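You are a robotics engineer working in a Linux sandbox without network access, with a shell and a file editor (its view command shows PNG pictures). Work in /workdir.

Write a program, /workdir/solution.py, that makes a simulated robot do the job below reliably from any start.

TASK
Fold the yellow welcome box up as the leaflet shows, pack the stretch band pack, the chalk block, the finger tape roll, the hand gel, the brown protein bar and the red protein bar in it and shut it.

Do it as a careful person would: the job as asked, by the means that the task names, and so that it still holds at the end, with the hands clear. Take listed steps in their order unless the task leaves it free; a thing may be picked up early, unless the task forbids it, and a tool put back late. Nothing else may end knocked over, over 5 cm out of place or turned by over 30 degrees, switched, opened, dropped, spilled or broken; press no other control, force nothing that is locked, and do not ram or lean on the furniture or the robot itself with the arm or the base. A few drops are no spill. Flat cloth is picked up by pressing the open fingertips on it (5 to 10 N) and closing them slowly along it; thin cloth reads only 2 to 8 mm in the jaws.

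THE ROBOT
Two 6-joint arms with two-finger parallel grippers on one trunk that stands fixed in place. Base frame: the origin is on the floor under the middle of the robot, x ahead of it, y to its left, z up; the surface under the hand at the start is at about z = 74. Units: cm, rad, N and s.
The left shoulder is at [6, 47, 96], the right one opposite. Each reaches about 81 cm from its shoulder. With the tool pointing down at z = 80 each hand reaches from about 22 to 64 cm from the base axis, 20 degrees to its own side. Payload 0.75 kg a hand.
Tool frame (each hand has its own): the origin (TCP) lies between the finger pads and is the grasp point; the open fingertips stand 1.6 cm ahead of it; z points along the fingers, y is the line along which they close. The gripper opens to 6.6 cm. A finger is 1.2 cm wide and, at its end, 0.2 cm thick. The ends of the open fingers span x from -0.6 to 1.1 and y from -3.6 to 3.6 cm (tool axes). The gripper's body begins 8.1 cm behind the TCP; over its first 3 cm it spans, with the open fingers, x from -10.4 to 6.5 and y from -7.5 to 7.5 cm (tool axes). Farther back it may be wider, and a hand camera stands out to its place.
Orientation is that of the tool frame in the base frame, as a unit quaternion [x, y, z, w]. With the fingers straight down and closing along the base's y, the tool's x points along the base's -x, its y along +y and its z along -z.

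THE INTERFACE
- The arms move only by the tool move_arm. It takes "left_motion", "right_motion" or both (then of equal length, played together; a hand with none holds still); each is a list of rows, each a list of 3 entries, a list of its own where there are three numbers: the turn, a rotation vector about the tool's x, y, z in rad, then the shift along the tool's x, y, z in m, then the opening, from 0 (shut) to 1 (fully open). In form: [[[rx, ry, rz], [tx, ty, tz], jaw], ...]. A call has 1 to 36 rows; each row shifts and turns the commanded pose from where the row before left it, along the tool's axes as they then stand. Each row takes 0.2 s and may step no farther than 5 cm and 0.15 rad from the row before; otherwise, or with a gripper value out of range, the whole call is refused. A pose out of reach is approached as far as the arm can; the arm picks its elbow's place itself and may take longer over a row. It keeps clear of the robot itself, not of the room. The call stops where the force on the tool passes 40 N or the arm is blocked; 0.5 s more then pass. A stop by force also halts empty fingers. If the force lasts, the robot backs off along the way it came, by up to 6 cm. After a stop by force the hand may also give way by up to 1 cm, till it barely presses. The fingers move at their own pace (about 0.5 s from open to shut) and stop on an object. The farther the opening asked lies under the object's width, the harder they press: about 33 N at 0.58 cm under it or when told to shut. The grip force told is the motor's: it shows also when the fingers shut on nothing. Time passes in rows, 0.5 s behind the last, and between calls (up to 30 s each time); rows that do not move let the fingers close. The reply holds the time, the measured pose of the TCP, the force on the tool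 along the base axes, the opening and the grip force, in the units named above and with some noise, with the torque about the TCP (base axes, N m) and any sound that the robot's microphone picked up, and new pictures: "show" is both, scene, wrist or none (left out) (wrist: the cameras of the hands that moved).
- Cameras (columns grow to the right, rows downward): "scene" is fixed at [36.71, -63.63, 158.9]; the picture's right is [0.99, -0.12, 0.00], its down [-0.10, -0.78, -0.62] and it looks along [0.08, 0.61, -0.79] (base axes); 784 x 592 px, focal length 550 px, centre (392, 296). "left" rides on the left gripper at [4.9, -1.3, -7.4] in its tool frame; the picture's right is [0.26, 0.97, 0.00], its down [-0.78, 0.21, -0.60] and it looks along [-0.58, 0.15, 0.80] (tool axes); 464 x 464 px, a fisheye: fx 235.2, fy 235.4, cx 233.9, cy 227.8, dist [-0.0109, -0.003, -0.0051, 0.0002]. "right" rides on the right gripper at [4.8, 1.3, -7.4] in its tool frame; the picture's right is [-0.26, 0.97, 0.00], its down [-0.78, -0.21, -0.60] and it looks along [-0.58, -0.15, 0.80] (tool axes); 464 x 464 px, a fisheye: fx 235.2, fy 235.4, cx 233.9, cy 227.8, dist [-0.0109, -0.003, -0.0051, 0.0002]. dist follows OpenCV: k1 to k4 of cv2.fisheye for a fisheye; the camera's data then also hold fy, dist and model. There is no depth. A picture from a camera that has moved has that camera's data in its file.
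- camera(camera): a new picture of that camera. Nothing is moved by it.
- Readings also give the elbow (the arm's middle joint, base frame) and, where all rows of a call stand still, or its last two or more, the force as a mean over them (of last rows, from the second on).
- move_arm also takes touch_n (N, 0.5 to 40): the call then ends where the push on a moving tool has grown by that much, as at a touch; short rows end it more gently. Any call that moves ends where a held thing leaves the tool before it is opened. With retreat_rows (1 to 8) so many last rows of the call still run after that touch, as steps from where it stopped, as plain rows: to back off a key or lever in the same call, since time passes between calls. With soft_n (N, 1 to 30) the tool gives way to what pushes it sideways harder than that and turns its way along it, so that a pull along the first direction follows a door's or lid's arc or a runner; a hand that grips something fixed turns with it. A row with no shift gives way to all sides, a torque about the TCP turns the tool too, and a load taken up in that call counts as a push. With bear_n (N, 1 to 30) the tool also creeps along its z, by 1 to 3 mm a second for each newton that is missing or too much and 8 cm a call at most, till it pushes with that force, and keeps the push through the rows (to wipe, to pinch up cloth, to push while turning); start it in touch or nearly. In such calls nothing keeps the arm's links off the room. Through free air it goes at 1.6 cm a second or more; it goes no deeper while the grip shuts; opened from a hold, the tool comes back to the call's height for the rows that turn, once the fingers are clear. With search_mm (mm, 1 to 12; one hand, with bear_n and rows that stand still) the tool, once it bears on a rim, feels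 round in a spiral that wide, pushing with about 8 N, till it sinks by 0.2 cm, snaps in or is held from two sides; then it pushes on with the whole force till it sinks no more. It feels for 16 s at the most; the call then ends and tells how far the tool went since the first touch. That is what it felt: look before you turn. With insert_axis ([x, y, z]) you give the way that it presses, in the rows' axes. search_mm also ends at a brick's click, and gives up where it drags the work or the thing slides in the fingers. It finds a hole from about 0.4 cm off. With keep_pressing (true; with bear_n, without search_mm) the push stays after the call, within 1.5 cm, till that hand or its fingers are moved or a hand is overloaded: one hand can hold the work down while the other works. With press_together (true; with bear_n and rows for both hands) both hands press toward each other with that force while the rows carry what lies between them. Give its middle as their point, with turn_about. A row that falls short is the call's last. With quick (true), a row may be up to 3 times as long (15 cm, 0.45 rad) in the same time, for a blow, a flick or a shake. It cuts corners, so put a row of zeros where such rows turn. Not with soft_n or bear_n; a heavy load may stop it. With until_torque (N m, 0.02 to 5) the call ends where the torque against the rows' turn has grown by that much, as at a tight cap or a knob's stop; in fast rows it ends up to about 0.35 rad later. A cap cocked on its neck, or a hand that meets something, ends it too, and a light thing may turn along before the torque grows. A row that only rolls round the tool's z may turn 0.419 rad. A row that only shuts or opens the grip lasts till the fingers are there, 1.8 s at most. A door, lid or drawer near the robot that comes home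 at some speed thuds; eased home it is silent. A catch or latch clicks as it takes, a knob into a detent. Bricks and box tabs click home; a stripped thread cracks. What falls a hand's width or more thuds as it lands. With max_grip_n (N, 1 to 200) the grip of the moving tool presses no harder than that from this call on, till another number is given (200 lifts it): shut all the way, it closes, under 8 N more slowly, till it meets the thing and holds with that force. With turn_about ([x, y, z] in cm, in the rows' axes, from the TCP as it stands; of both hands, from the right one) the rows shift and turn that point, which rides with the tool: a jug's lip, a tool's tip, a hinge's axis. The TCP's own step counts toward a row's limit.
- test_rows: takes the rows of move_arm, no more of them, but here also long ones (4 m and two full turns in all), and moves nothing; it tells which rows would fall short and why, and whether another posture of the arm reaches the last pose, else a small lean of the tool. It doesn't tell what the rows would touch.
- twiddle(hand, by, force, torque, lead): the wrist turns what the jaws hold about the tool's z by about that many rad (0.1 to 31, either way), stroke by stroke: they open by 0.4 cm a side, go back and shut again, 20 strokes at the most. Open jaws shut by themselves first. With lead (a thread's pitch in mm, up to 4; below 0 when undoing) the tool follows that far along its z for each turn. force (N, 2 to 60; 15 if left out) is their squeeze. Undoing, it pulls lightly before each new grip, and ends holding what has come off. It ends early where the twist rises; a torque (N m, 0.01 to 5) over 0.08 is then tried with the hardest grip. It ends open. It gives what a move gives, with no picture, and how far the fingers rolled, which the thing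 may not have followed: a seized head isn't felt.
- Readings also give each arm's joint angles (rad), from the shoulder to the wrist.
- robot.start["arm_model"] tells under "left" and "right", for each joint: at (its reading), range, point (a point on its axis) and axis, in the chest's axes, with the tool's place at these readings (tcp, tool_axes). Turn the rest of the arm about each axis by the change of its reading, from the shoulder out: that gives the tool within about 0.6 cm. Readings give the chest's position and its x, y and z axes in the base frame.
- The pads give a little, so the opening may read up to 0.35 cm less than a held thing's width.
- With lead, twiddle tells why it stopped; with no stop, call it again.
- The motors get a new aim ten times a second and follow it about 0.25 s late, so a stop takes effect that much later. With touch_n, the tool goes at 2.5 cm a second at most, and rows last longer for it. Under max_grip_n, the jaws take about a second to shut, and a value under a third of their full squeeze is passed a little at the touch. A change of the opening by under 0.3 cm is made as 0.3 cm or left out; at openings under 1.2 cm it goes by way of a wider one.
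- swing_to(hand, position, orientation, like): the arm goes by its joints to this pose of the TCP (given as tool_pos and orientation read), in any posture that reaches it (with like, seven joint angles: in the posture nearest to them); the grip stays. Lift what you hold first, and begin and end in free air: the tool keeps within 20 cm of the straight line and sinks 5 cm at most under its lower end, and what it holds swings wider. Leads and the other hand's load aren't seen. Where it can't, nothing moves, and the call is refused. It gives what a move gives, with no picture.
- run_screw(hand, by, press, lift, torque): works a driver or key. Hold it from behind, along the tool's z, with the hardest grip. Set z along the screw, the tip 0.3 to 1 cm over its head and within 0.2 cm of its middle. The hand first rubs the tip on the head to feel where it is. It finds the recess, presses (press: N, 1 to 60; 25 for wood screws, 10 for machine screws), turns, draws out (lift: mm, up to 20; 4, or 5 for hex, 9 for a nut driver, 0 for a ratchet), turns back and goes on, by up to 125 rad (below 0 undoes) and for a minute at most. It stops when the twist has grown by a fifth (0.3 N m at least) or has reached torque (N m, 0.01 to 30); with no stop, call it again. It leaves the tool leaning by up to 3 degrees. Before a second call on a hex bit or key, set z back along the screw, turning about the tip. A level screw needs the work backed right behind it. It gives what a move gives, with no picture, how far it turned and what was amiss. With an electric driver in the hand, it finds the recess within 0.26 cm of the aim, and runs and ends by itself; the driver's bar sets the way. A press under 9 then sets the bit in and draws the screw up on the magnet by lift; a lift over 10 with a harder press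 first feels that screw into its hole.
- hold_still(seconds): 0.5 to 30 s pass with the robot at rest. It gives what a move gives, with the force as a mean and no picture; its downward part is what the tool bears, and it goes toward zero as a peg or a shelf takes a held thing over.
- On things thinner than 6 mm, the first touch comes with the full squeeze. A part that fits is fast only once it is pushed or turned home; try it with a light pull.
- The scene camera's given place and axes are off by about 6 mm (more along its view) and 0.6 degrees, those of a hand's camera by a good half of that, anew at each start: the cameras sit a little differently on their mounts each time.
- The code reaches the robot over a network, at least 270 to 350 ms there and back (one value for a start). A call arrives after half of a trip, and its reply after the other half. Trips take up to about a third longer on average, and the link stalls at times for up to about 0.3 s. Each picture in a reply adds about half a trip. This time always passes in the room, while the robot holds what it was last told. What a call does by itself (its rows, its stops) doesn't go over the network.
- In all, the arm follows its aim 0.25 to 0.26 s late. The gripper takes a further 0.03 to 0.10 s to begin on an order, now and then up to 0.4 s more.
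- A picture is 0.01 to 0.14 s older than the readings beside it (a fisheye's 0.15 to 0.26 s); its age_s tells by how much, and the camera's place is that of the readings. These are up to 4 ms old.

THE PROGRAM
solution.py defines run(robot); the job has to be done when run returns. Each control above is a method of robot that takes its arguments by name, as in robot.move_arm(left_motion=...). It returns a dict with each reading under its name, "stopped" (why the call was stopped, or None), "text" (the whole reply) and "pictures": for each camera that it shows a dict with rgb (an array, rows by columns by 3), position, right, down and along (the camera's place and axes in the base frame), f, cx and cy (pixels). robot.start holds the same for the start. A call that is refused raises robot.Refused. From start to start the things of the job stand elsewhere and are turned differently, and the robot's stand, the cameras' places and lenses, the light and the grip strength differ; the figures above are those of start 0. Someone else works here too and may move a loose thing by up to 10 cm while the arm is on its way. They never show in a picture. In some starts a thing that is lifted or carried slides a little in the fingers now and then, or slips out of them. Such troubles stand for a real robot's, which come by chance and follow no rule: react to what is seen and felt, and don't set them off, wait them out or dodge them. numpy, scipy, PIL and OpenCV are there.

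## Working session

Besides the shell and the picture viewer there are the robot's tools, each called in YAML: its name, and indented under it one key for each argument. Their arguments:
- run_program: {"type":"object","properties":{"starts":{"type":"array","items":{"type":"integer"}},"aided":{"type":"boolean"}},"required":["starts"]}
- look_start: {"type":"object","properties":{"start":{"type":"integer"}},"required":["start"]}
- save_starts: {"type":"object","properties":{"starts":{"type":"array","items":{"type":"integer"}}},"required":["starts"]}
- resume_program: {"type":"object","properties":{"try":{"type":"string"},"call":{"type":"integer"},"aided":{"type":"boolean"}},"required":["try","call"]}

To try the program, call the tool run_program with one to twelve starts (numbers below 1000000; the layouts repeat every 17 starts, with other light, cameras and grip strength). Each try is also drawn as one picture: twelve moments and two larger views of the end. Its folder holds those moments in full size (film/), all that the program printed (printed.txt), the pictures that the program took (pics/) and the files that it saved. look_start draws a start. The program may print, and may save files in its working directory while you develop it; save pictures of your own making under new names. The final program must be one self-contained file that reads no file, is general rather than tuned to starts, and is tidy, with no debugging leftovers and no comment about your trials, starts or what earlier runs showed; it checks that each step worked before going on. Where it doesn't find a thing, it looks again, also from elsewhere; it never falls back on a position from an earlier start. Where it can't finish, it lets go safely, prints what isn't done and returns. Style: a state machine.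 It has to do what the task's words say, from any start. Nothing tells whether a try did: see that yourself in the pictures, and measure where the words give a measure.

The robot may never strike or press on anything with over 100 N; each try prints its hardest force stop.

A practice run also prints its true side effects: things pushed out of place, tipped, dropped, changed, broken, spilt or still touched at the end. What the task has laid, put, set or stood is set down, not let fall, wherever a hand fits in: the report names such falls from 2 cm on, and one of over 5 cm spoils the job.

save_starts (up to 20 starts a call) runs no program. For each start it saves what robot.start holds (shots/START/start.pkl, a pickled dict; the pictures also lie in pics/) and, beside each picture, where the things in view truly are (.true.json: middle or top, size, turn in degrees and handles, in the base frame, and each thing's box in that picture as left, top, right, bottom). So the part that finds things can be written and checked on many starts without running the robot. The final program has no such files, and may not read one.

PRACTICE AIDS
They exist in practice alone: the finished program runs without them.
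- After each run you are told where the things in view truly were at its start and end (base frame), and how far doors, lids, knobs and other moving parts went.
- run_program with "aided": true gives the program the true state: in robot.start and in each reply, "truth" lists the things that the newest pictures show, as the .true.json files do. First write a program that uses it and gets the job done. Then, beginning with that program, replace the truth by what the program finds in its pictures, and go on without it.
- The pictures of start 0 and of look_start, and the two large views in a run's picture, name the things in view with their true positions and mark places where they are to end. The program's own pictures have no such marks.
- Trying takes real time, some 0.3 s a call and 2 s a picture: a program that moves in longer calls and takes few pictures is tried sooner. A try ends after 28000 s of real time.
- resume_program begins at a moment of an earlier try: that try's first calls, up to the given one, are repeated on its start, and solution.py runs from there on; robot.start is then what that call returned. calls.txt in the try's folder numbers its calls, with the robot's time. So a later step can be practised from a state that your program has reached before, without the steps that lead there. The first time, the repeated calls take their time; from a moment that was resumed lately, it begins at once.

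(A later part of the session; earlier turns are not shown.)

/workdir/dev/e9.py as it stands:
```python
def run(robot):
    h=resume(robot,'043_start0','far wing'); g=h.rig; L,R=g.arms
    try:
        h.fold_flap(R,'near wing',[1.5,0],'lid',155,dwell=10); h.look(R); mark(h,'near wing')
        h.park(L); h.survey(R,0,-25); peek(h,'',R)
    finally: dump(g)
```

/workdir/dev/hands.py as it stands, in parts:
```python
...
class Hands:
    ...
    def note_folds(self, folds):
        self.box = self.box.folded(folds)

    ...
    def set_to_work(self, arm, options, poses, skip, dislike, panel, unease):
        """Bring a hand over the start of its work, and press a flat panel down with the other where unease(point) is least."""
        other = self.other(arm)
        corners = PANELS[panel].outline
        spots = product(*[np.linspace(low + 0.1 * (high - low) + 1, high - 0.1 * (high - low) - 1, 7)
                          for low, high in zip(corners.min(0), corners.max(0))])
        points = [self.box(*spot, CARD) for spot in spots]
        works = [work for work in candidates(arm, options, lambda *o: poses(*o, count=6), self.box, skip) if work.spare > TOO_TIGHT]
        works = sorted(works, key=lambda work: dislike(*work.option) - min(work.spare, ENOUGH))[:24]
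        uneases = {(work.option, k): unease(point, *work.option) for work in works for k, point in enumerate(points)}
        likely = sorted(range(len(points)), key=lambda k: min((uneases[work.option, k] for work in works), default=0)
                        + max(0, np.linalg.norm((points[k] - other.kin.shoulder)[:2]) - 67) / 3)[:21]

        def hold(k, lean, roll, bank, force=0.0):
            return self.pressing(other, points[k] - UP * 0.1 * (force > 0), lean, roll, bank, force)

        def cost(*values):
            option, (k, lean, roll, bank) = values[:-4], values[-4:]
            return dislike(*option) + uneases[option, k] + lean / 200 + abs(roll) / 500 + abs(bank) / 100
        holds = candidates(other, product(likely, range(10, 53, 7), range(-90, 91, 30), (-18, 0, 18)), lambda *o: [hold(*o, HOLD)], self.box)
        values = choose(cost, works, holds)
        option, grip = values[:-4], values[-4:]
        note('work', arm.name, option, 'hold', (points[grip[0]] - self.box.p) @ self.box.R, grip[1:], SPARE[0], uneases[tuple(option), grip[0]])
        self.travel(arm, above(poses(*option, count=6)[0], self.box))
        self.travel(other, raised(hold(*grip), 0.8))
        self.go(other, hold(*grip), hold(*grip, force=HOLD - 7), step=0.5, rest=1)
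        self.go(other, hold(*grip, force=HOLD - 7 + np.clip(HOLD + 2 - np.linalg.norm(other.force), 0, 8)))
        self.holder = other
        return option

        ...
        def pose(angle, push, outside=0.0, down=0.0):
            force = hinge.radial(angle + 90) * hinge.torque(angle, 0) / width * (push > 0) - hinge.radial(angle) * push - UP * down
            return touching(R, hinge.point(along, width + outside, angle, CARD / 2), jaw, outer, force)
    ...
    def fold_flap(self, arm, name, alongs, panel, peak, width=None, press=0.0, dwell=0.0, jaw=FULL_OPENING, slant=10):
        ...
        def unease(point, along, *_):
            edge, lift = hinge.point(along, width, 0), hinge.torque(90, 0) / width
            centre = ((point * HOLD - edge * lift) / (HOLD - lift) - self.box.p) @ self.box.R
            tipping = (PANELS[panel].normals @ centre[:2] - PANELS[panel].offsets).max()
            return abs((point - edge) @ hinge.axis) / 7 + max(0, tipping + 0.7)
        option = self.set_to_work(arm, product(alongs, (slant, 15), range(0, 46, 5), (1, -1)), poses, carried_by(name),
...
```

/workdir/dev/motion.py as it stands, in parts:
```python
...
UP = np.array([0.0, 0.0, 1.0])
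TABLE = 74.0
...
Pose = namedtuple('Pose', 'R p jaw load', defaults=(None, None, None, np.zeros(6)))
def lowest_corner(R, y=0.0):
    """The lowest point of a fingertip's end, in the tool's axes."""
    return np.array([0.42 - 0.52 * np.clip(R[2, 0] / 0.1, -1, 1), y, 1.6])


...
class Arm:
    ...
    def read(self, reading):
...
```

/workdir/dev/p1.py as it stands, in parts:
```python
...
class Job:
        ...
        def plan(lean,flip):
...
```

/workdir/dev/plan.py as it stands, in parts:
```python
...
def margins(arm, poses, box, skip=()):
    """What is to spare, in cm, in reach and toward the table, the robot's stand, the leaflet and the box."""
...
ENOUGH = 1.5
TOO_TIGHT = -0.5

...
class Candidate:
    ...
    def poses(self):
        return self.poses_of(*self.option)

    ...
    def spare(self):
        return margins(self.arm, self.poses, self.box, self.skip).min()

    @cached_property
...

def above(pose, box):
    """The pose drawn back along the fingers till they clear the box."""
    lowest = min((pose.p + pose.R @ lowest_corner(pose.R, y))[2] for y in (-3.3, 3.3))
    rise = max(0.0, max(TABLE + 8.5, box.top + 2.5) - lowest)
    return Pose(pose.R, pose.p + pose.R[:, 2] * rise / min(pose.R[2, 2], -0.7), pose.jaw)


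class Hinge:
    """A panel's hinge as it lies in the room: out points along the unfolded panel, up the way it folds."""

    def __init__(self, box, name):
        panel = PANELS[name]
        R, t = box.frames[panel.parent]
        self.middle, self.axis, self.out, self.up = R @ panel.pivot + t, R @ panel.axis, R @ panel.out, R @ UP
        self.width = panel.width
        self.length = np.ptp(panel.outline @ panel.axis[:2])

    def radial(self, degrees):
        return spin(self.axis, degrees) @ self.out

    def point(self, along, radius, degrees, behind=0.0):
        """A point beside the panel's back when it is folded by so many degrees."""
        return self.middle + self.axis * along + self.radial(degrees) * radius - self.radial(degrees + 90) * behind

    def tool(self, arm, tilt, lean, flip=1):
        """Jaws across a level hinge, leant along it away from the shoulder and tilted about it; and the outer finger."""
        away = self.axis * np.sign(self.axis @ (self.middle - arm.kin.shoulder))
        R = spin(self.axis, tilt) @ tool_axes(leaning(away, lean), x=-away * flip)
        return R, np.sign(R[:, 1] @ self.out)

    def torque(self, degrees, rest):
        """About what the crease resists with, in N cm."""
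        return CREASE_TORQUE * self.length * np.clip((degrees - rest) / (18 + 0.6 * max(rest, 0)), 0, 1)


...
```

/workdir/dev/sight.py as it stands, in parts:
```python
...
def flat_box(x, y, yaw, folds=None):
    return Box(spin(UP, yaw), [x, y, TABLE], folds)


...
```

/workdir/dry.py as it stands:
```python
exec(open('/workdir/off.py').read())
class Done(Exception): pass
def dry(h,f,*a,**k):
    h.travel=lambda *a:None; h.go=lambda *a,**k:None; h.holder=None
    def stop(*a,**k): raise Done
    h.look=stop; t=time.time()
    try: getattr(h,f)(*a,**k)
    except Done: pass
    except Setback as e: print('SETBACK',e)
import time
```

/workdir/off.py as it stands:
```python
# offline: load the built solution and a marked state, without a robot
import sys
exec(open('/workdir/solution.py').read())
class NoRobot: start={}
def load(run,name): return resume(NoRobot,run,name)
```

View /workdir/runs/044_start0/film.png

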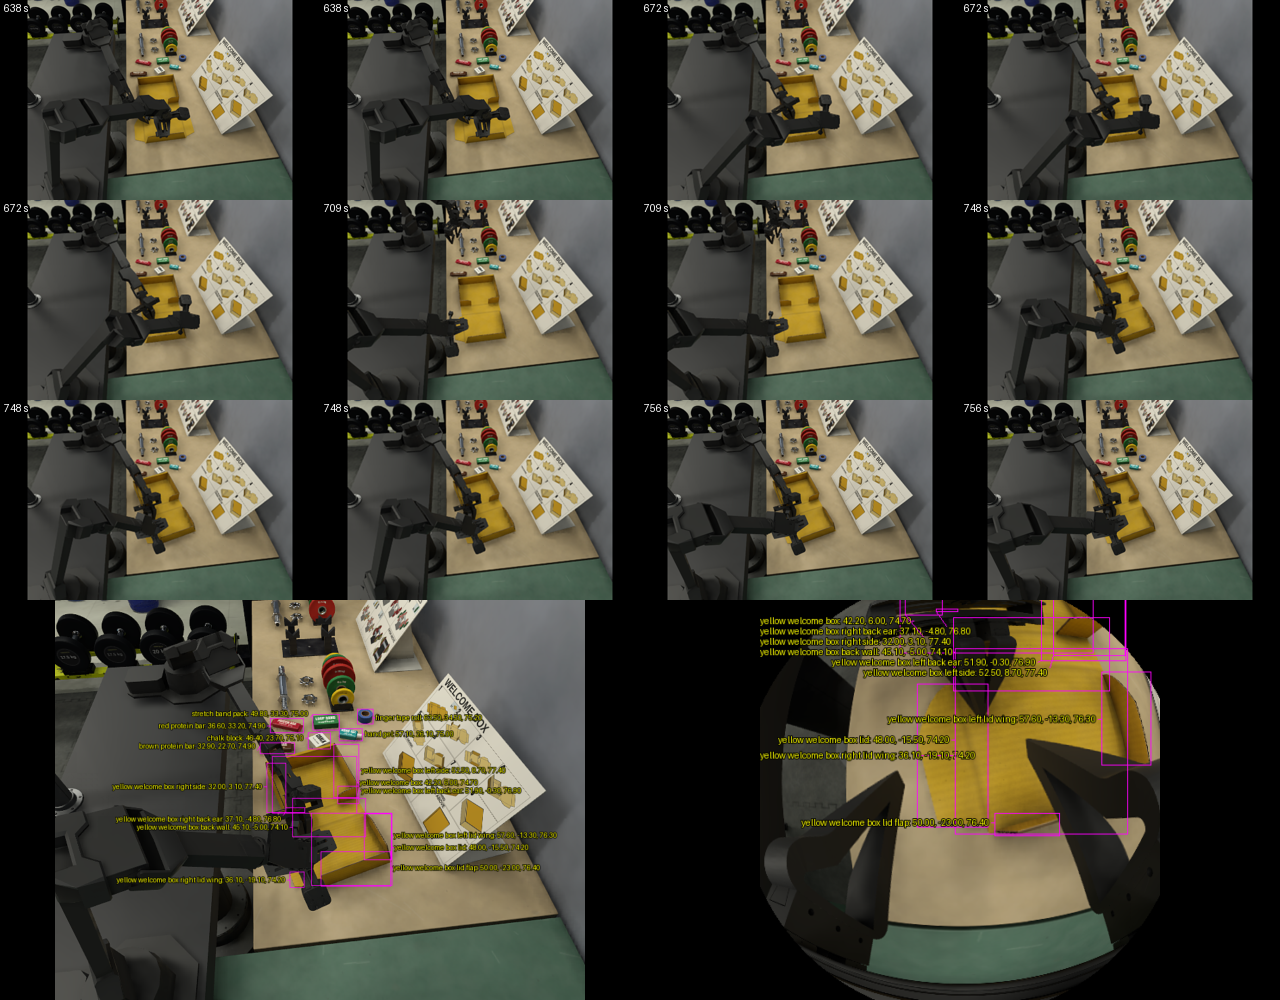

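```bash
cd /workdir && python3 - <<'E'
s=open('dev/plan.py').read()
old=s[s.index("def above(pose, box):"):s.index("class Hinge:")]
new='''def above(pose, box, part=1.0):
    """The pose drawn up, and a little back along the fingers, till they clear the box."""
    lowest = min((pose.p + pose.R @ lowest_corner(pose.R, y))[2] for y in (-3.3, 3.3))
    rise = max(0.0, max(TABLE + 8.5, box.top + 2.5) - lowest) * part
    slant = pose.R[:, 2] * [1, 1, 0]
    return Pose(pose.R, pose.p + (UP - slant * min(1.0, 0.3 / max(np.linalg.norm(slant), 1e-6))) * rise, pose.jaw)


'''
s=s.replace(old,new)
s=s.replace('''        return margins(self.arm, self.poses, self.box, self.skip).min()
''','''        ends = self.poses[::max(1, len(self.poses) - 1)]
        return margins(self.arm, self.poses + [above(pose, self.box, part) for pose in ends for part in (0.25, 0.6)], self.box, self.skip).min()
''')
s=s.replace("TOO_TIGHT = -0.5","TOO_TIGHT = -0.2")
open('dev/plan.py','w').write(s)
s=open('dev/hands.py').read()
s=s.replace("np.linspace(low + 0.1 * (high - low) + 1, high - 0.1 * (high - low) - 1, 7)","np.linspace(low + 1.9, high - 1.9, 8)")
s=s.replace("range(10, 53, 7), range(-90, 91, 30), (-18, 0, 18)","range(10, 48, 6), range(-90, 91, 30), (-15, 0, 15)")
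s=s.replace("@ hinge.axis) / 7 + max","@ hinge.axis) / 12 + max")
open('dev/hands.py','w').write(s)
E
./mk.sh motion.py box.py sight.py plan.py hands.py dbg.py e9.py
cat > t1.py <<'E'
exec(open('/workdir/dry.py').read())
h=load('038_start0','seated'); L,R=h.rig.arms
f=dict(h.box.folds)
for x,y,yaw in ((43.5,6,0),(43.5,7,0),(42.5,7,0),(44.5,7,0),(44.5,7,-4),(43.5,8.5,0)):
    print(x,y,yaw); t=time.time()
    h.box=flat_box(x,y,yaw,f)
    dry(h,'fold_flap',R,'near wing',[1.8,0],'lid',160); h.note_folds({'near wing':95})
    dry(h,'fold_flap',R,'far wing',[-1.8,0],'lid',160); h.note_folds({'far wing':95})
    dry(h,'fold_flap',R,'tuck',[3,5,1],'lid',160); print(time.time()-t)
E
python3 t1.py
```

```text
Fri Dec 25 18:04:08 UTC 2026
43.5 6 0
#206 work right [1.8, 10, 35, 1] hold [  1.19 -16.06   0.3 ] [40, 30, -15] 0.91 0.37
#206 work right [-1.8, 10, 35, 1] hold [ -3.56 -17.85   0.3 ] [34, -30, 0] 0.62 0.22
#206 work right [1, 10, 0, 1] hold [ -1.19 -17.85   0.3 ] [40, -30, 0] 0.18 0.05
11.172310829162598
43.5 7 0
#206 work right [1.8, 10, 35, 1] hold [  1.19 -16.06   0.3 ] [34, -60, 0] 1.22 0.37
#206 work right [-1.8, 10, 40, 1] hold [ -3.56 -21.43   0.3 ] [46, 0, 0] 0.96 0.08
#206 work right [1, 10, 0, 1] hold [ -1.19 -17.85   0.3 ] [40, -30, 0] 0.24 0.05
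11.705036163330078
42.5 7 0
#206 work right [1.8, 10, 35, 1] hold [  1.19 -17.85   0.3 ] [40, -60, 0] 0.25 0.22
#206 work right [-1.8, 10, 35, 1] hold [ -3.56 -19.64   0.3 ] [34, 60, 0] 1.34 0.07
#206 work right [1, 10, 0, 1] hold [ -1.19 -17.85   0.3 ] [40, -30, 0] 0.15 0.05
10.856942653656006
44.5 7 0
#206 work right [1.8, 10, 40, 1] hold [  1.19 -16.06   0.3 ] [40, 30, -15] 1.0 0.37
#206 work right [0, 10, 45, 1] hold [ -3.56 -17.85   0.3 ] [34, -30, 15] 1.21 0.37
#206 work right [1, 10, 0, 1] hold [ -1.19 -17.85   0.3 ] [40, -30, 0] 0.31 0.05
12.225624322891235
44.5 7 -4
#206 work right [1.8, 10, 10, -1] hold [  3.56 -16.06   0.3 ] [46, 30, -15] 0.56 0.37
#206 work right [-1.8, 10, 30, 1] hold [ -3.56 -17.85   0.3 ] [28, 60, 0] 1.25 0.22
#206 work right [1, 10, 0, 1] hold [ -1.19 -17.85   0.3 ] [40, -30, 0] 0.39 0.05
12.872987270355225
43.5 8.5 0
#206 work right [1.8, 10, 35, 1] hold [  1.19 -16.06   0.3 ] [34, -60, 0] 1.22 0.37
#206 work right [0, 10, 40, 1] hold [ -3.56 -21.43   0.3 ] [40, 0, 0] 1.3 0.07
#206 work right [5, 10, 10, 1] hold [  1.19 -17.85   0.3 ] [40, -60, -15] 1.46 0.55
12.554775476455688
```

```bash
cd /workdir && cat > t1.py <<'E'
exec(open('/workdir/dry.py').read())
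h=load('038_start0','seated'); L,R=h.rig.arms
f=dict(h.box.folds)
A={'near wing':[1.8,0],'far wing':[-1.8,0],'tuck':[3,5,1]}
for x,y,yaw in ((43.5,6,0),(43.5,7,0),(42.5,7,0),(44.5,7,0),(43.5,7,-4),(43.5,7,4)):
    print(x,y,yaw); t=time.time()
    h.box=flat_box(x,y,yaw,f)
    for n in ('tuck','far wing','near wing'):
        dry(h,'fold_flap',R,n,A[n],'lid',160); h.note_folds({n:98})
E
python3 t1.py
```

```text
43.5 6 0
#206 work right [3, 10, 0, 1] hold [ -8.31 -21.43   0.3 ] [46, 0, 15] 1.52 0.44
#206 work right [0, 10, 30, 1] hold [ -5.94 -21.43   0.3 ] [46, 60, 0] 1.11 0.07
#206 work right [1.8, 10, 30, -1] hold [  1.19 -16.06   0.3 ] [40, 30, -15] 0.91 0.37
43.5 7 0
#206 work right [5, 10, 0, 1] hold [ -8.31 -19.64   0.3 ] [46, 0, 15] 1.45 0.28
#206 work right [-1.8, 10, 40, -1] hold [ -5.94 -21.43   0.3 ] [40, 0, 0] 1.55 0.08
#206 work right [1.8, 10, 40, -1] hold [  1.19 -16.06   0.3 ] [34, -60, 0] 1.29 0.37
42.5 7 0
#206 work right [3, 10, 0, 1] hold [ -8.31 -21.43   0.3 ] [46, 0, 15] 1.54 0.44
#206 work right [-1.8, 10, 35, -1] hold [ -5.94 -21.43   0.3 ] [40, 0, 0] 1.51 0.08
#206 work right [1.8, 10, 35, 1] hold [  1.19 -17.85   0.3 ] [40, -60, 0] 0.25 0.22
44.5 7 0
#206 work right [5, 10, 0, 1] hold [ -8.31 -19.64   0.3 ] [46, 0, 15] 1.55 0.28
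#206 work right [0, 10, 40, -1] hold [ -5.94 -21.43   0.3 ] [46, 0, 15] 1.11 0.07
#206 work right [1.8, 10, 30, -1] hold [  1.19 -16.06   0.3 ] [40, 30, -15] 1.0 0.37
43.5 7 -4
#206 work right [5, 10, 0, 1] hold [ -8.31 -19.64   0.3 ] [46, 0, 15] 1.39 0.28
#206 work right [-1.8, 10, 25, 1] hold [ -5.94 -19.64   0.3 ] [28, 30, 0] 1.43 0.07
SETBACK a place is out of reach
43.5 7 4
#206 work right [3, 10, 0, 1] hold [ -8.31 -21.43   0.3 ] [46, 0, 15] 1.59 0.44
SETBACK a place is out of reach
#206 work right [1.8, 10, 20, -1] hold [  1.19 -16.06   0.3 ] [40, 30, -15] 0.73 0.37
```

```bash
cd /workdir && sed -i "s/'near wing',\[1.5,0\]/'near wing',[1.8,0]/" dev/e9.py && ./mk.sh motion.py box.py sight.py plan.py hands.py dbg.py e9.py
```

```text
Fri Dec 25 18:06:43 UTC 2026
```

resume_program:
  try: "043_start0"
  call: 265
  aided: true

```text
start 0: the program crashed; ended at 723 s after 10 calls; force stops 1, the hardest at 40 N; side effects: none; picture: runs/045_start0/film.png
truly, at the start (base frame, cm): yellow welcome box middle [43.5, -4.7, 74.1], turned 175.0 degrees; stretch band pack middle [49.8, 33.3, 75.0], turned 0.0 degrees; yellow welcome box inside top [43.4, -4.9, 74.3], turned 175.0 degrees; chalk block middle [46.4, 23.7, 75.1], turned -64.0 degrees; finger tape roll middle [63.5, 34.5, 75.2], turned -74.0 degrees; hand gel middle [57.1, 26.1, 75.0], turned -20.0 degrees; brown protein bar middle [32.9, 22.7, 74.9], turned -3.0 degrees; red protein bar middle [36.6, 33.2, 74.9], turned -24.0 degrees; yellow welcome box right side middle [30.1, -3.5, 74.1], turned to 0.0 degrees (shut 90.0, open 0.0); yellow welcome box right front ear middle [31.2, 7.7, 74.1], turned to -0.0 degrees (shut 90.0, open 0.0); yellow welcome box right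 back ear middle [29.1, -14.7, 74.1], turned to 0.0 degrees (shut 90.0, open 0.0); yellow welcome box front wall middle [44.6, 6.6, 74.1], turned to -0.0 degrees (shut 90.0, open 0.0); yellow welcome box wall top middle [44.8, 9.7, 74.1], turned to -0.0 degrees (shut 90.0, open 0.0); small yellow plate middle [56.5, 40.5, 78.6], turned 0.0 degrees; medium green plate middle [56.5, 44.9, 79.6], turned 0.0 degrees; yellow welcome box inner wall middle [45.1, 12.7, 74.1], turned to -0.0 degrees (shut 90.0, open 0.0)
truly, at the end (base frame, cm): yellow welcome box middle [43.4, 6.3, 74.2], turned -178.0 degrees; stretch band pack middle [49.8, 33.3, 75.0], turned 0.0 degrees; yellow welcome box inside top [43.4, 6.1, 74.3], turned -178.0 degrees; chalk block middle [46.4, 23.7, 75.1], turned -64.0 degrees; finger tape roll middle [63.5, 34.5, 75.2], turned -74.0 degrees; hand gel middle [57.1, 26.1, 75.0], turned -20.0 degrees; brown protein bar middle [32.9, 22.7, 74.9], turned -3.0 degrees; red protein bar middle [36.6, 33.2, 74.9], turned -24.0 degrees; yellow welcome box right lid wing middle [31.7, -16.7, 74.2], turned to 0.8 degrees (shut 90.0, open 0.0); yellow welcome box back wall middle [43.7, -5.1, 74.2], turned to -0.1 degrees (shut 90.0, open 0.0); yellow welcome box lid middle [44.0, -16.0, 74.1], turned to 0.0 degrees (shut 90.0, open 0.0); yellow welcome box left back ear middle [51.3, -1.9, 76.9], turned to 87.6 degrees (shut 90.0, open 0.0); yellow welcome box right back ear middle [35.9, -2.3, 76.9], turned to 88.2 degrees (shut 90.0, open 0.0); yellow welcome box left lid wing middle [53.9, -16.1, 76.3], turned to 99.5 degrees (shut 90.0, open 0.0); yellow welcome box lid flap middle [44.2, -23.7, 76.4], turned to 100.1 degrees (shut 90.0, open 0.0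); yellow welcome box left side middle [54.0, 6.6, 76.9], turned to 89.4 degrees (shut 90.0, open 0.0)
truly, parts that move: yellow welcome box right side turns from 90 (shut) to 0 (open) degrees: 0 at the start, 0 to 89.4 on the way, 89.4 at the end; yellow welcome box right front ear turns from 90 (shut) to 0 (open) degrees: -0 at the start, -0 to -0 on the way, -0 at the end; yellow welcome box right back ear turns from 90 (shut) to 0 (open) degrees: 0 at the start, 0 to 88.2 on the way, 88.2 at the end; yellow welcome box front wall turns from 90 (shut) to 0 (open) degrees: -0 at the start, -0 to -0 on the way, -0 at the end; yellow welcome box wall top turns from 90 (shut) to 0 (open) degrees: -0 at the start, -0 to 91.6 on the way, 91.6 at the end; yellow welcome box inner wall turns from 90 (shut) to 0 (open) degrees: -0 at the start, -0 to -0 on the way, -0 at the end; yellow welcome box lid turns from 90 (shut) to 0 (open) degrees: 0.1 at the start, 0 to 0.2 on the way, 0 at the end; yellow welcome box right lid wing turns from 90 (shut) to 0 (open) degrees: 0.7 at the start, 0 to 0.8 on the way, 0.8 at the end
#265 work right [1.8, 10, 30, 1] hold [  1.19 -16.06   0.3 ] [40, -60, 0] 0.48 0.37
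#265 conflict right
   V [43.31  5.8 ] 1.4 q 1.00 {} sd [0.08 0.14] [0.2]   T  43.4 6.0 2/0 fbe=88 fs=89 fw=100 nbe=88 tuck=100
#274 felt -0.03 0.05
#275 STOP stopped in row 6 (left hand): the force on the tool passed its limit at 40 N (the readings are from after the stop); the
Traceback (most recent call last):
  File "solution.py", line 1136, in run
    h.fold_flap(R,'near wing',[1.8,0],'lid',155,dwell=10); h.look(R); mark(h,'near wing')
    ~~~~~~~~~~~^^^^^^^^^^^^^^^^^^^^^^^^^^^^^^^^^^^^^^^^^^
  File "solution.py", line 969, in fold_flap
    felt = self.start_flap(arm, name, *option, width, jaw, thrust) if self.box.folds[name] < 3 else np.zeros(3)
           ~~~~~~~~~~~~~~~^^^^^^^^^^^^^^^^^^^^^^^^^^^^^^^^^^^^^^^^
  File "solution.py", line 925, in start_flap
    self.move({arm: [pose(0, 0, 0.5, 3), pose(0, 0, 0.5, DIG), pose(0, thrust, 0, DIG)], holder: [holding] * 3 + [bracing]}, step=0.7)
    ~~~~~~~~~^^^^^^^^^^^^^^^^^^^^^^^^^^^^^^^^^^^^^^^^^^^^^^^^^^^^^^^^^^^^^^^^^^^^^^^^^^^^^^^^^^^^^^^^^^^^^^^^^^^^^^^^^^^^^^^^^^^^^^^^^
  File "solution.py", line 772, in move
    raise Setback('an arm was stopped')
<run_path>.Setback: an arm was stopped
```

```bash
cd /workdir && ls && wc -l dev/* && cat dev/motion.py
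```

```text
__pycache__
an1.py
an10.py
an11.py
an2.py
an3.py
an4.py
an5.py
an6.py
an7.py
an8.py
an9.py
crop.py
dev
dry.py
lg.py
mk.sh
mont.py
off.py
ov.py
pics
rect.py
runs
shots
solution.py
start0
t1.py
tl.py
v
vl.py
    73 dev/base0.py
   116 dev/box.py
    64 dev/dbg.py
    27 dev/e1.py
    11 dev/e2.py
    24 dev/e3.py
     7 dev/e4.py
    11 dev/e5.py
    17 dev/e6.py
    12 dev/e7.py
    16 dev/e8.py
     6 dev/e9.py
   317 dev/hands.py
   207 dev/hands_old1.py
   273 dev/hands_old2.py
   321 dev/hands_old3.py
    24 dev/kin0.py
   270 dev/motion.py
    72 dev/p1.py
   183 dev/plan.py
    70 dev/prim0.py
   182 dev/sight.py
  2303 total
from collections import namedtuple
from functools import cached_property
from itertools import combinations, product
from types import MappingProxyType

import numpy as np
import cv2
from scipy.optimize import least_squares
from scipy.spatial.transform import Rotation

UP = np.array([0.0, 0.0, 1.0])
TABLE = 74.0
FULL_OPENING = 6.6


class Setback(Exception):
    """A step did not go as planned and may be tried again."""


def unit(v):
    v = np.asarray(v, float)
    return v / max(np.linalg.norm(v), 1e-12)


def level(v):
    return unit([v[0], v[1], 0.0])


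def rot(v):
    return cv2.Rodrigues(np.asarray(v, float))[0]


def rotvec(R):
    return Rotation.from_matrix(R).as_rotvec()


def spin(axis, degrees):
    return rot(unit(axis) * np.radians(degrees))


def leaning(toward, degrees):
    """Direction that points down, leant by so many degrees toward a level direction."""
    a = np.radians(degrees)
    return level(toward) * np.sin(a) - UP * np.cos(a)


def tool_axes(z, x=None, y=None):
    """Tool orientation with the fingers along z and its x (or y) axis as near as may be to the one given."""
    z = unit(z)
    if x is None:
        x = np.cross(y, z)
    x = unit(x - z * np.dot(x, z))
    return np.stack([x, np.cross(z, x), z], 1)


Pose = namedtuple('Pose', 'R p jaw load', defaults=(None, None, None, np.zeros(6)))


def lowest_corner(R, y=0.0):
    """The lowest point of a fingertip's end, in the tool's axes."""
    return np.array([0.42 - 0.52 * np.clip(R[2, 0] / 0.1, -1, 1), y, 1.6])


def touching(R, point, jaw=0.0, finger=0, force=(0, 0, 0)):
    """The pose in which a fingertip (-1, 1, or 0 for both) lies at a point and pushes with a force."""
    reach = R @ lowest_corner(R, finger * jaw / 2)
    return Pose(R, point - reach, jaw, np.r_[force, np.cross(reach, force)])


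def raised(pose, height):
    return Pose(pose.R, pose.p + UP * height, pose.jaw)


class Kinematics:
    JOINTS = [0, 1, 3, 4, 5, 6]
    WEIGHT = np.array([1, 1, 1, 20, 20, 20.0])

    def __init__(self, model, chest):
        j = self.JOINTS
        self.q0 = np.array(model['at'])[j]
        self.limits = np.array(model['range'])[j]
        self.points = np.array(model['point'])[j] + chest
        self.axes = np.array([unit(a) for a in np.array(model['axis'])[j]])
        self.p0 = np.array(model['tcp']) + chest
        self.R0 = Rotation.from_matrix(np.array(model['tool_axes']).T).as_matrix()
        self.shoulder = self.points[1]

    def chain(self, q):
        R, t, axes, points = np.eye(3), np.zeros(3), [], []
        for a, c, dq in zip(self.axes, self.points, q - self.q0):
            axes.append(R @ a)
            points.append(R @ c + t)
            r = rot(a * dq)
            t = R @ (c - r @ c) + t
            R = R @ r
        return R @ self.R0, R @ self.p0 + t, np.array(axes), np.array(points)

    def forward(self, q):
        return self.chain(q)[:2]

    def jacobian(self, q):
        _, p, axes, points = self.chain(q)
        return np.vstack([np.cross(axes, p - points).T, axes.T])

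    def inverse(self, R, p, q):
        """Joint angles near q for a tool pose, and how far they miss it."""
        q = np.array(q, float)
        for _ in range(40):
            R1, p1, axes, points = self.chain(q)
            e = np.r_[p - p1, cv2.Rodrigues(R @ R1.T)[0].ravel()] * self.WEIGHT
            if np.linalg.norm(e) < 2e-3:
                break
            J = np.vstack([np.cross(axes, p1 - points).T, axes.T]) * self.WEIGHT[:, None]
            d = np.linalg.solve(J.T @ J + 0.1 * np.eye(6), J.T @ e)
            q = np.clip(q + d * min(1.0, 0.4 / np.abs(d).max()), self.limits[:, 0], self.limits[:, 1])
        return q, float(np.linalg.norm(e))

    def solve(self, R, p):
        """Joint angles for a tool pose in the usual posture, elbow up and wrist bent down."""
        x, y, _ = p - R[:, 2] * 20 - self.shoulder
        return self.inverse(R, p, [np.arctan2(y, x) * self.axes[0, 2], 0.6, 1.0, 0.0, 1.3, 0.0])


class Arm:
    """One arm. Rows are planned in joint space, so that sag and friction lag can be made up for."""
    FRICTION = np.array([5.4, 12.5, 6.8, 2.5, 1.5, 4.0]) / 1000
    SAG = np.array([0.0, 22.0, 9.0, 0.0, 0.0, 0.0]) / 1000
    STIFFNESS = np.array([70, 285, 165, 40, 60, 15.0]) * 100

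    def __init__(self, name, reading):
        self.name = name
        self.kin = Kinematics(reading['arm_model'][name], np.array(reading['chest position']))
        self.offset = np.zeros(6)
        self.camera_shift, self.camera_turn = np.zeros(3), np.eye(3)
        self.read(reading)
        self.jaw = self.opening
        self.load = np.zeros(6)
        self.sense = np.zeros(6)
        self.bias = np.zeros(6)
        self.q = self.q_now
        self.aim = self.command = (self.R, self.p)
        self.lost = True

    def read(self, reading):
        n = self.name
        self.told = Rotation.from_quat(reading[n + '_orientation']).as_matrix(), np.array(reading[n + '_tool_pos'], float)
        self.opening = reading[n + '_opening']
        self.force = np.array(reading.get(n + '_mean force', reading[n + '_wrist_force']), float)
        joints = np.array(reading[n + '_joint angles'])[Kinematics.JOINTS]
        self.q_now = self.kin.inverse(*self.told, joints)[0] + self.offset
        self.R, self.p = self.kin.forward(self.q_now)

    def view(self, picture):
        """A picture of this arm's camera, put where the camera truly is."""
        view = View(picture)
        R, p = self.told
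        view.eye = self.p + self.R @ ((view.eye - p) @ R + self.camera_shift)
        view.R = self.R @ self.camera_turn @ R.T @ view.R
        return view

    def give(self, q, load):
        return self.kin.jacobian(q).T @ load / self.STIFFNESS

    def lead(self, q, p):
        """What has to be added to joint angles q for the arm to come to rest at them, bearing its load."""
        weight = np.ones(6)
        weight[1] = np.linalg.norm((p - self.kin.shoulder)[:2]) / 55
        return weight * (self.FRICTION * self.sense - self.SAG) + self.give(q, self.load) + self.bias - self.offset

    def rebase(self):
        """Take the pose that is read as the one aimed at, with the command left as it is."""
        q_command = self.kin.inverse(*self.command, self.q_now)[0]
        self.bias += q_command - self.q_now - self.lead(self.q_now, self.p)
        self.q, self.aim = self.q_now, (self.R, self.p)

    def rows(self, way, step, turn):
        """Rows that lead through poses; what a pose leaves open stays as it is."""
        out = []
        for R1, p1, jaw1, load1 in way:
            (R0, p0), jaw0, load0 = self.aim, self.jaw, self.load
            R1 = R0 if R1 is None else R1
            p1 = p0 if p1 is None else np.asarray(p1, float)
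            jaw1 = jaw0 if jaw1 is None else jaw1
            w = rotvec(R0.T @ R1)
            n = 1 + int(max(np.linalg.norm(p1 - p0) / step, np.linalg.norm(w) / turn, np.linalg.norm((load1 - load0)[:3]) / 6))
            for t in np.arange(1, n + 1) / n:
                R, p = R0 @ rot(w * t), p0 + (p1 - p0) * t
                q, miss = self.kin.inverse(R, p, self.q)
                self.short = max(self.short, miss)
                self.sense = np.clip(self.sense + (q - self.q) / 0.002, -1, 1)
                self.bias = self.bias * np.exp(-np.linalg.norm(p - self.aim[1]) / 10)
                self.q, self.aim = q, (R, p)
                self.jaw, self.load = jaw0 + (jaw1 - jaw0) * t, load0 + (load1 - load0) * t
                out += self.rows_to(*self.kin.forward(q + self.lead(q, p)))
        return out

    def rows_to(self, R, p):
        Rc, pc = self.command
        w = rotvec(Rc.T @ R)
        n = int(max(np.linalg.norm(p - pc) / 4.9, np.linalg.norm(w) / 0.145)) + 1
        out = []
        for k in range(n):
            shift = (Rc @ rot(w * k / n)).T @ (p - pc) / n / 100
            out.append([(w / n).tolist(), shift.tolist(), float(np.clip(self.jaw / FULL_OPENING, 0, 1))])
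        self.command = (R, p)
        return out


class Rig:
    """Both arms behind one robot interface."""

    def __init__(self, robot):
        self.robot = robot
        self.reply = robot.start
        self.left, self.right = Arm('left', robot.start), Arm('right', robot.start)
        self.arms = (self.left, self.right)

    def take(self, reply):
        self.reply = reply
        for arm in self.arms:
            arm.read(reply)
        return reply

    def swing(self, arm, R, p, q=None):
        """Go to a pose by the joints; after this the commanded pose is known exactly."""
        q = arm.kin.inverse(R, p, arm.q_now if q is None else q)[0] - arm.offset
        R, p = arm.kin.forward(q)
        self.take(self.robot.swing_to(hand=arm.name, position=[float(c) for c in p],
                                      orientation=Rotation.from_matrix(R).as_quat().tolist(),
                                      like=np.insert(q, 2, 0.0).tolist()))
        arm.command, arm.lost = (R, p), False
        arm.sense = np.sign(q + arm.offset - arm.q)
        arm.rebase()

    def move(self, ways, step=3.5, turn=0.12, rest=0, show=None, **options):
        """Run {arm: waypoints} together. Returns False if the robot stopped the motion."""
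        plans = {}
        for arm, way in ways.items():
            arm.short = 0.0
            plans[arm] = arm.rows(way, step, turn)
        length = max(len(rows) for rows in plans.values()) + rest
        for arm, rows in plans.items():
            rows += [[[0, 0, 0], [0, 0, 0], rows[-1][2]]] * (length - len(rows))
        for first in range(0, length, 36):
            call = {arm.name + '_motion': rows[first:first + 36] for arm, rows in plans.items()}
            if show and first + 36 >= length:
                call['show'] = show
            reply = self.take(self.robot.move_arm(**call, **options))
            if reply['stopped'] or 'out of reach' in reply['text']:
                for arm in plans:
                    arm.command, arm.lost, arm.load = arm.told, True, np.zeros(6)
                    arm.rebase()
                return False
        return True

    def go(self, arm, *way, **options):
        return self.move({arm: way}, **options)

    def settle(self, arm, tolerance=0.12, tries=2):
        """Work off what is left of the position error, in free air."""
        R, p = arm.aim
        for _ in range(tries):
            if np.linalg.norm(arm.p - p) < tolerance:
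                break
            arm.rebase()
            self.go(arm, Pose(R, p))

    def picture(self, arm):
        self.go(arm, Pose(load=arm.load), show='wrist')
        return self.reply['pictures'][arm.name]
```

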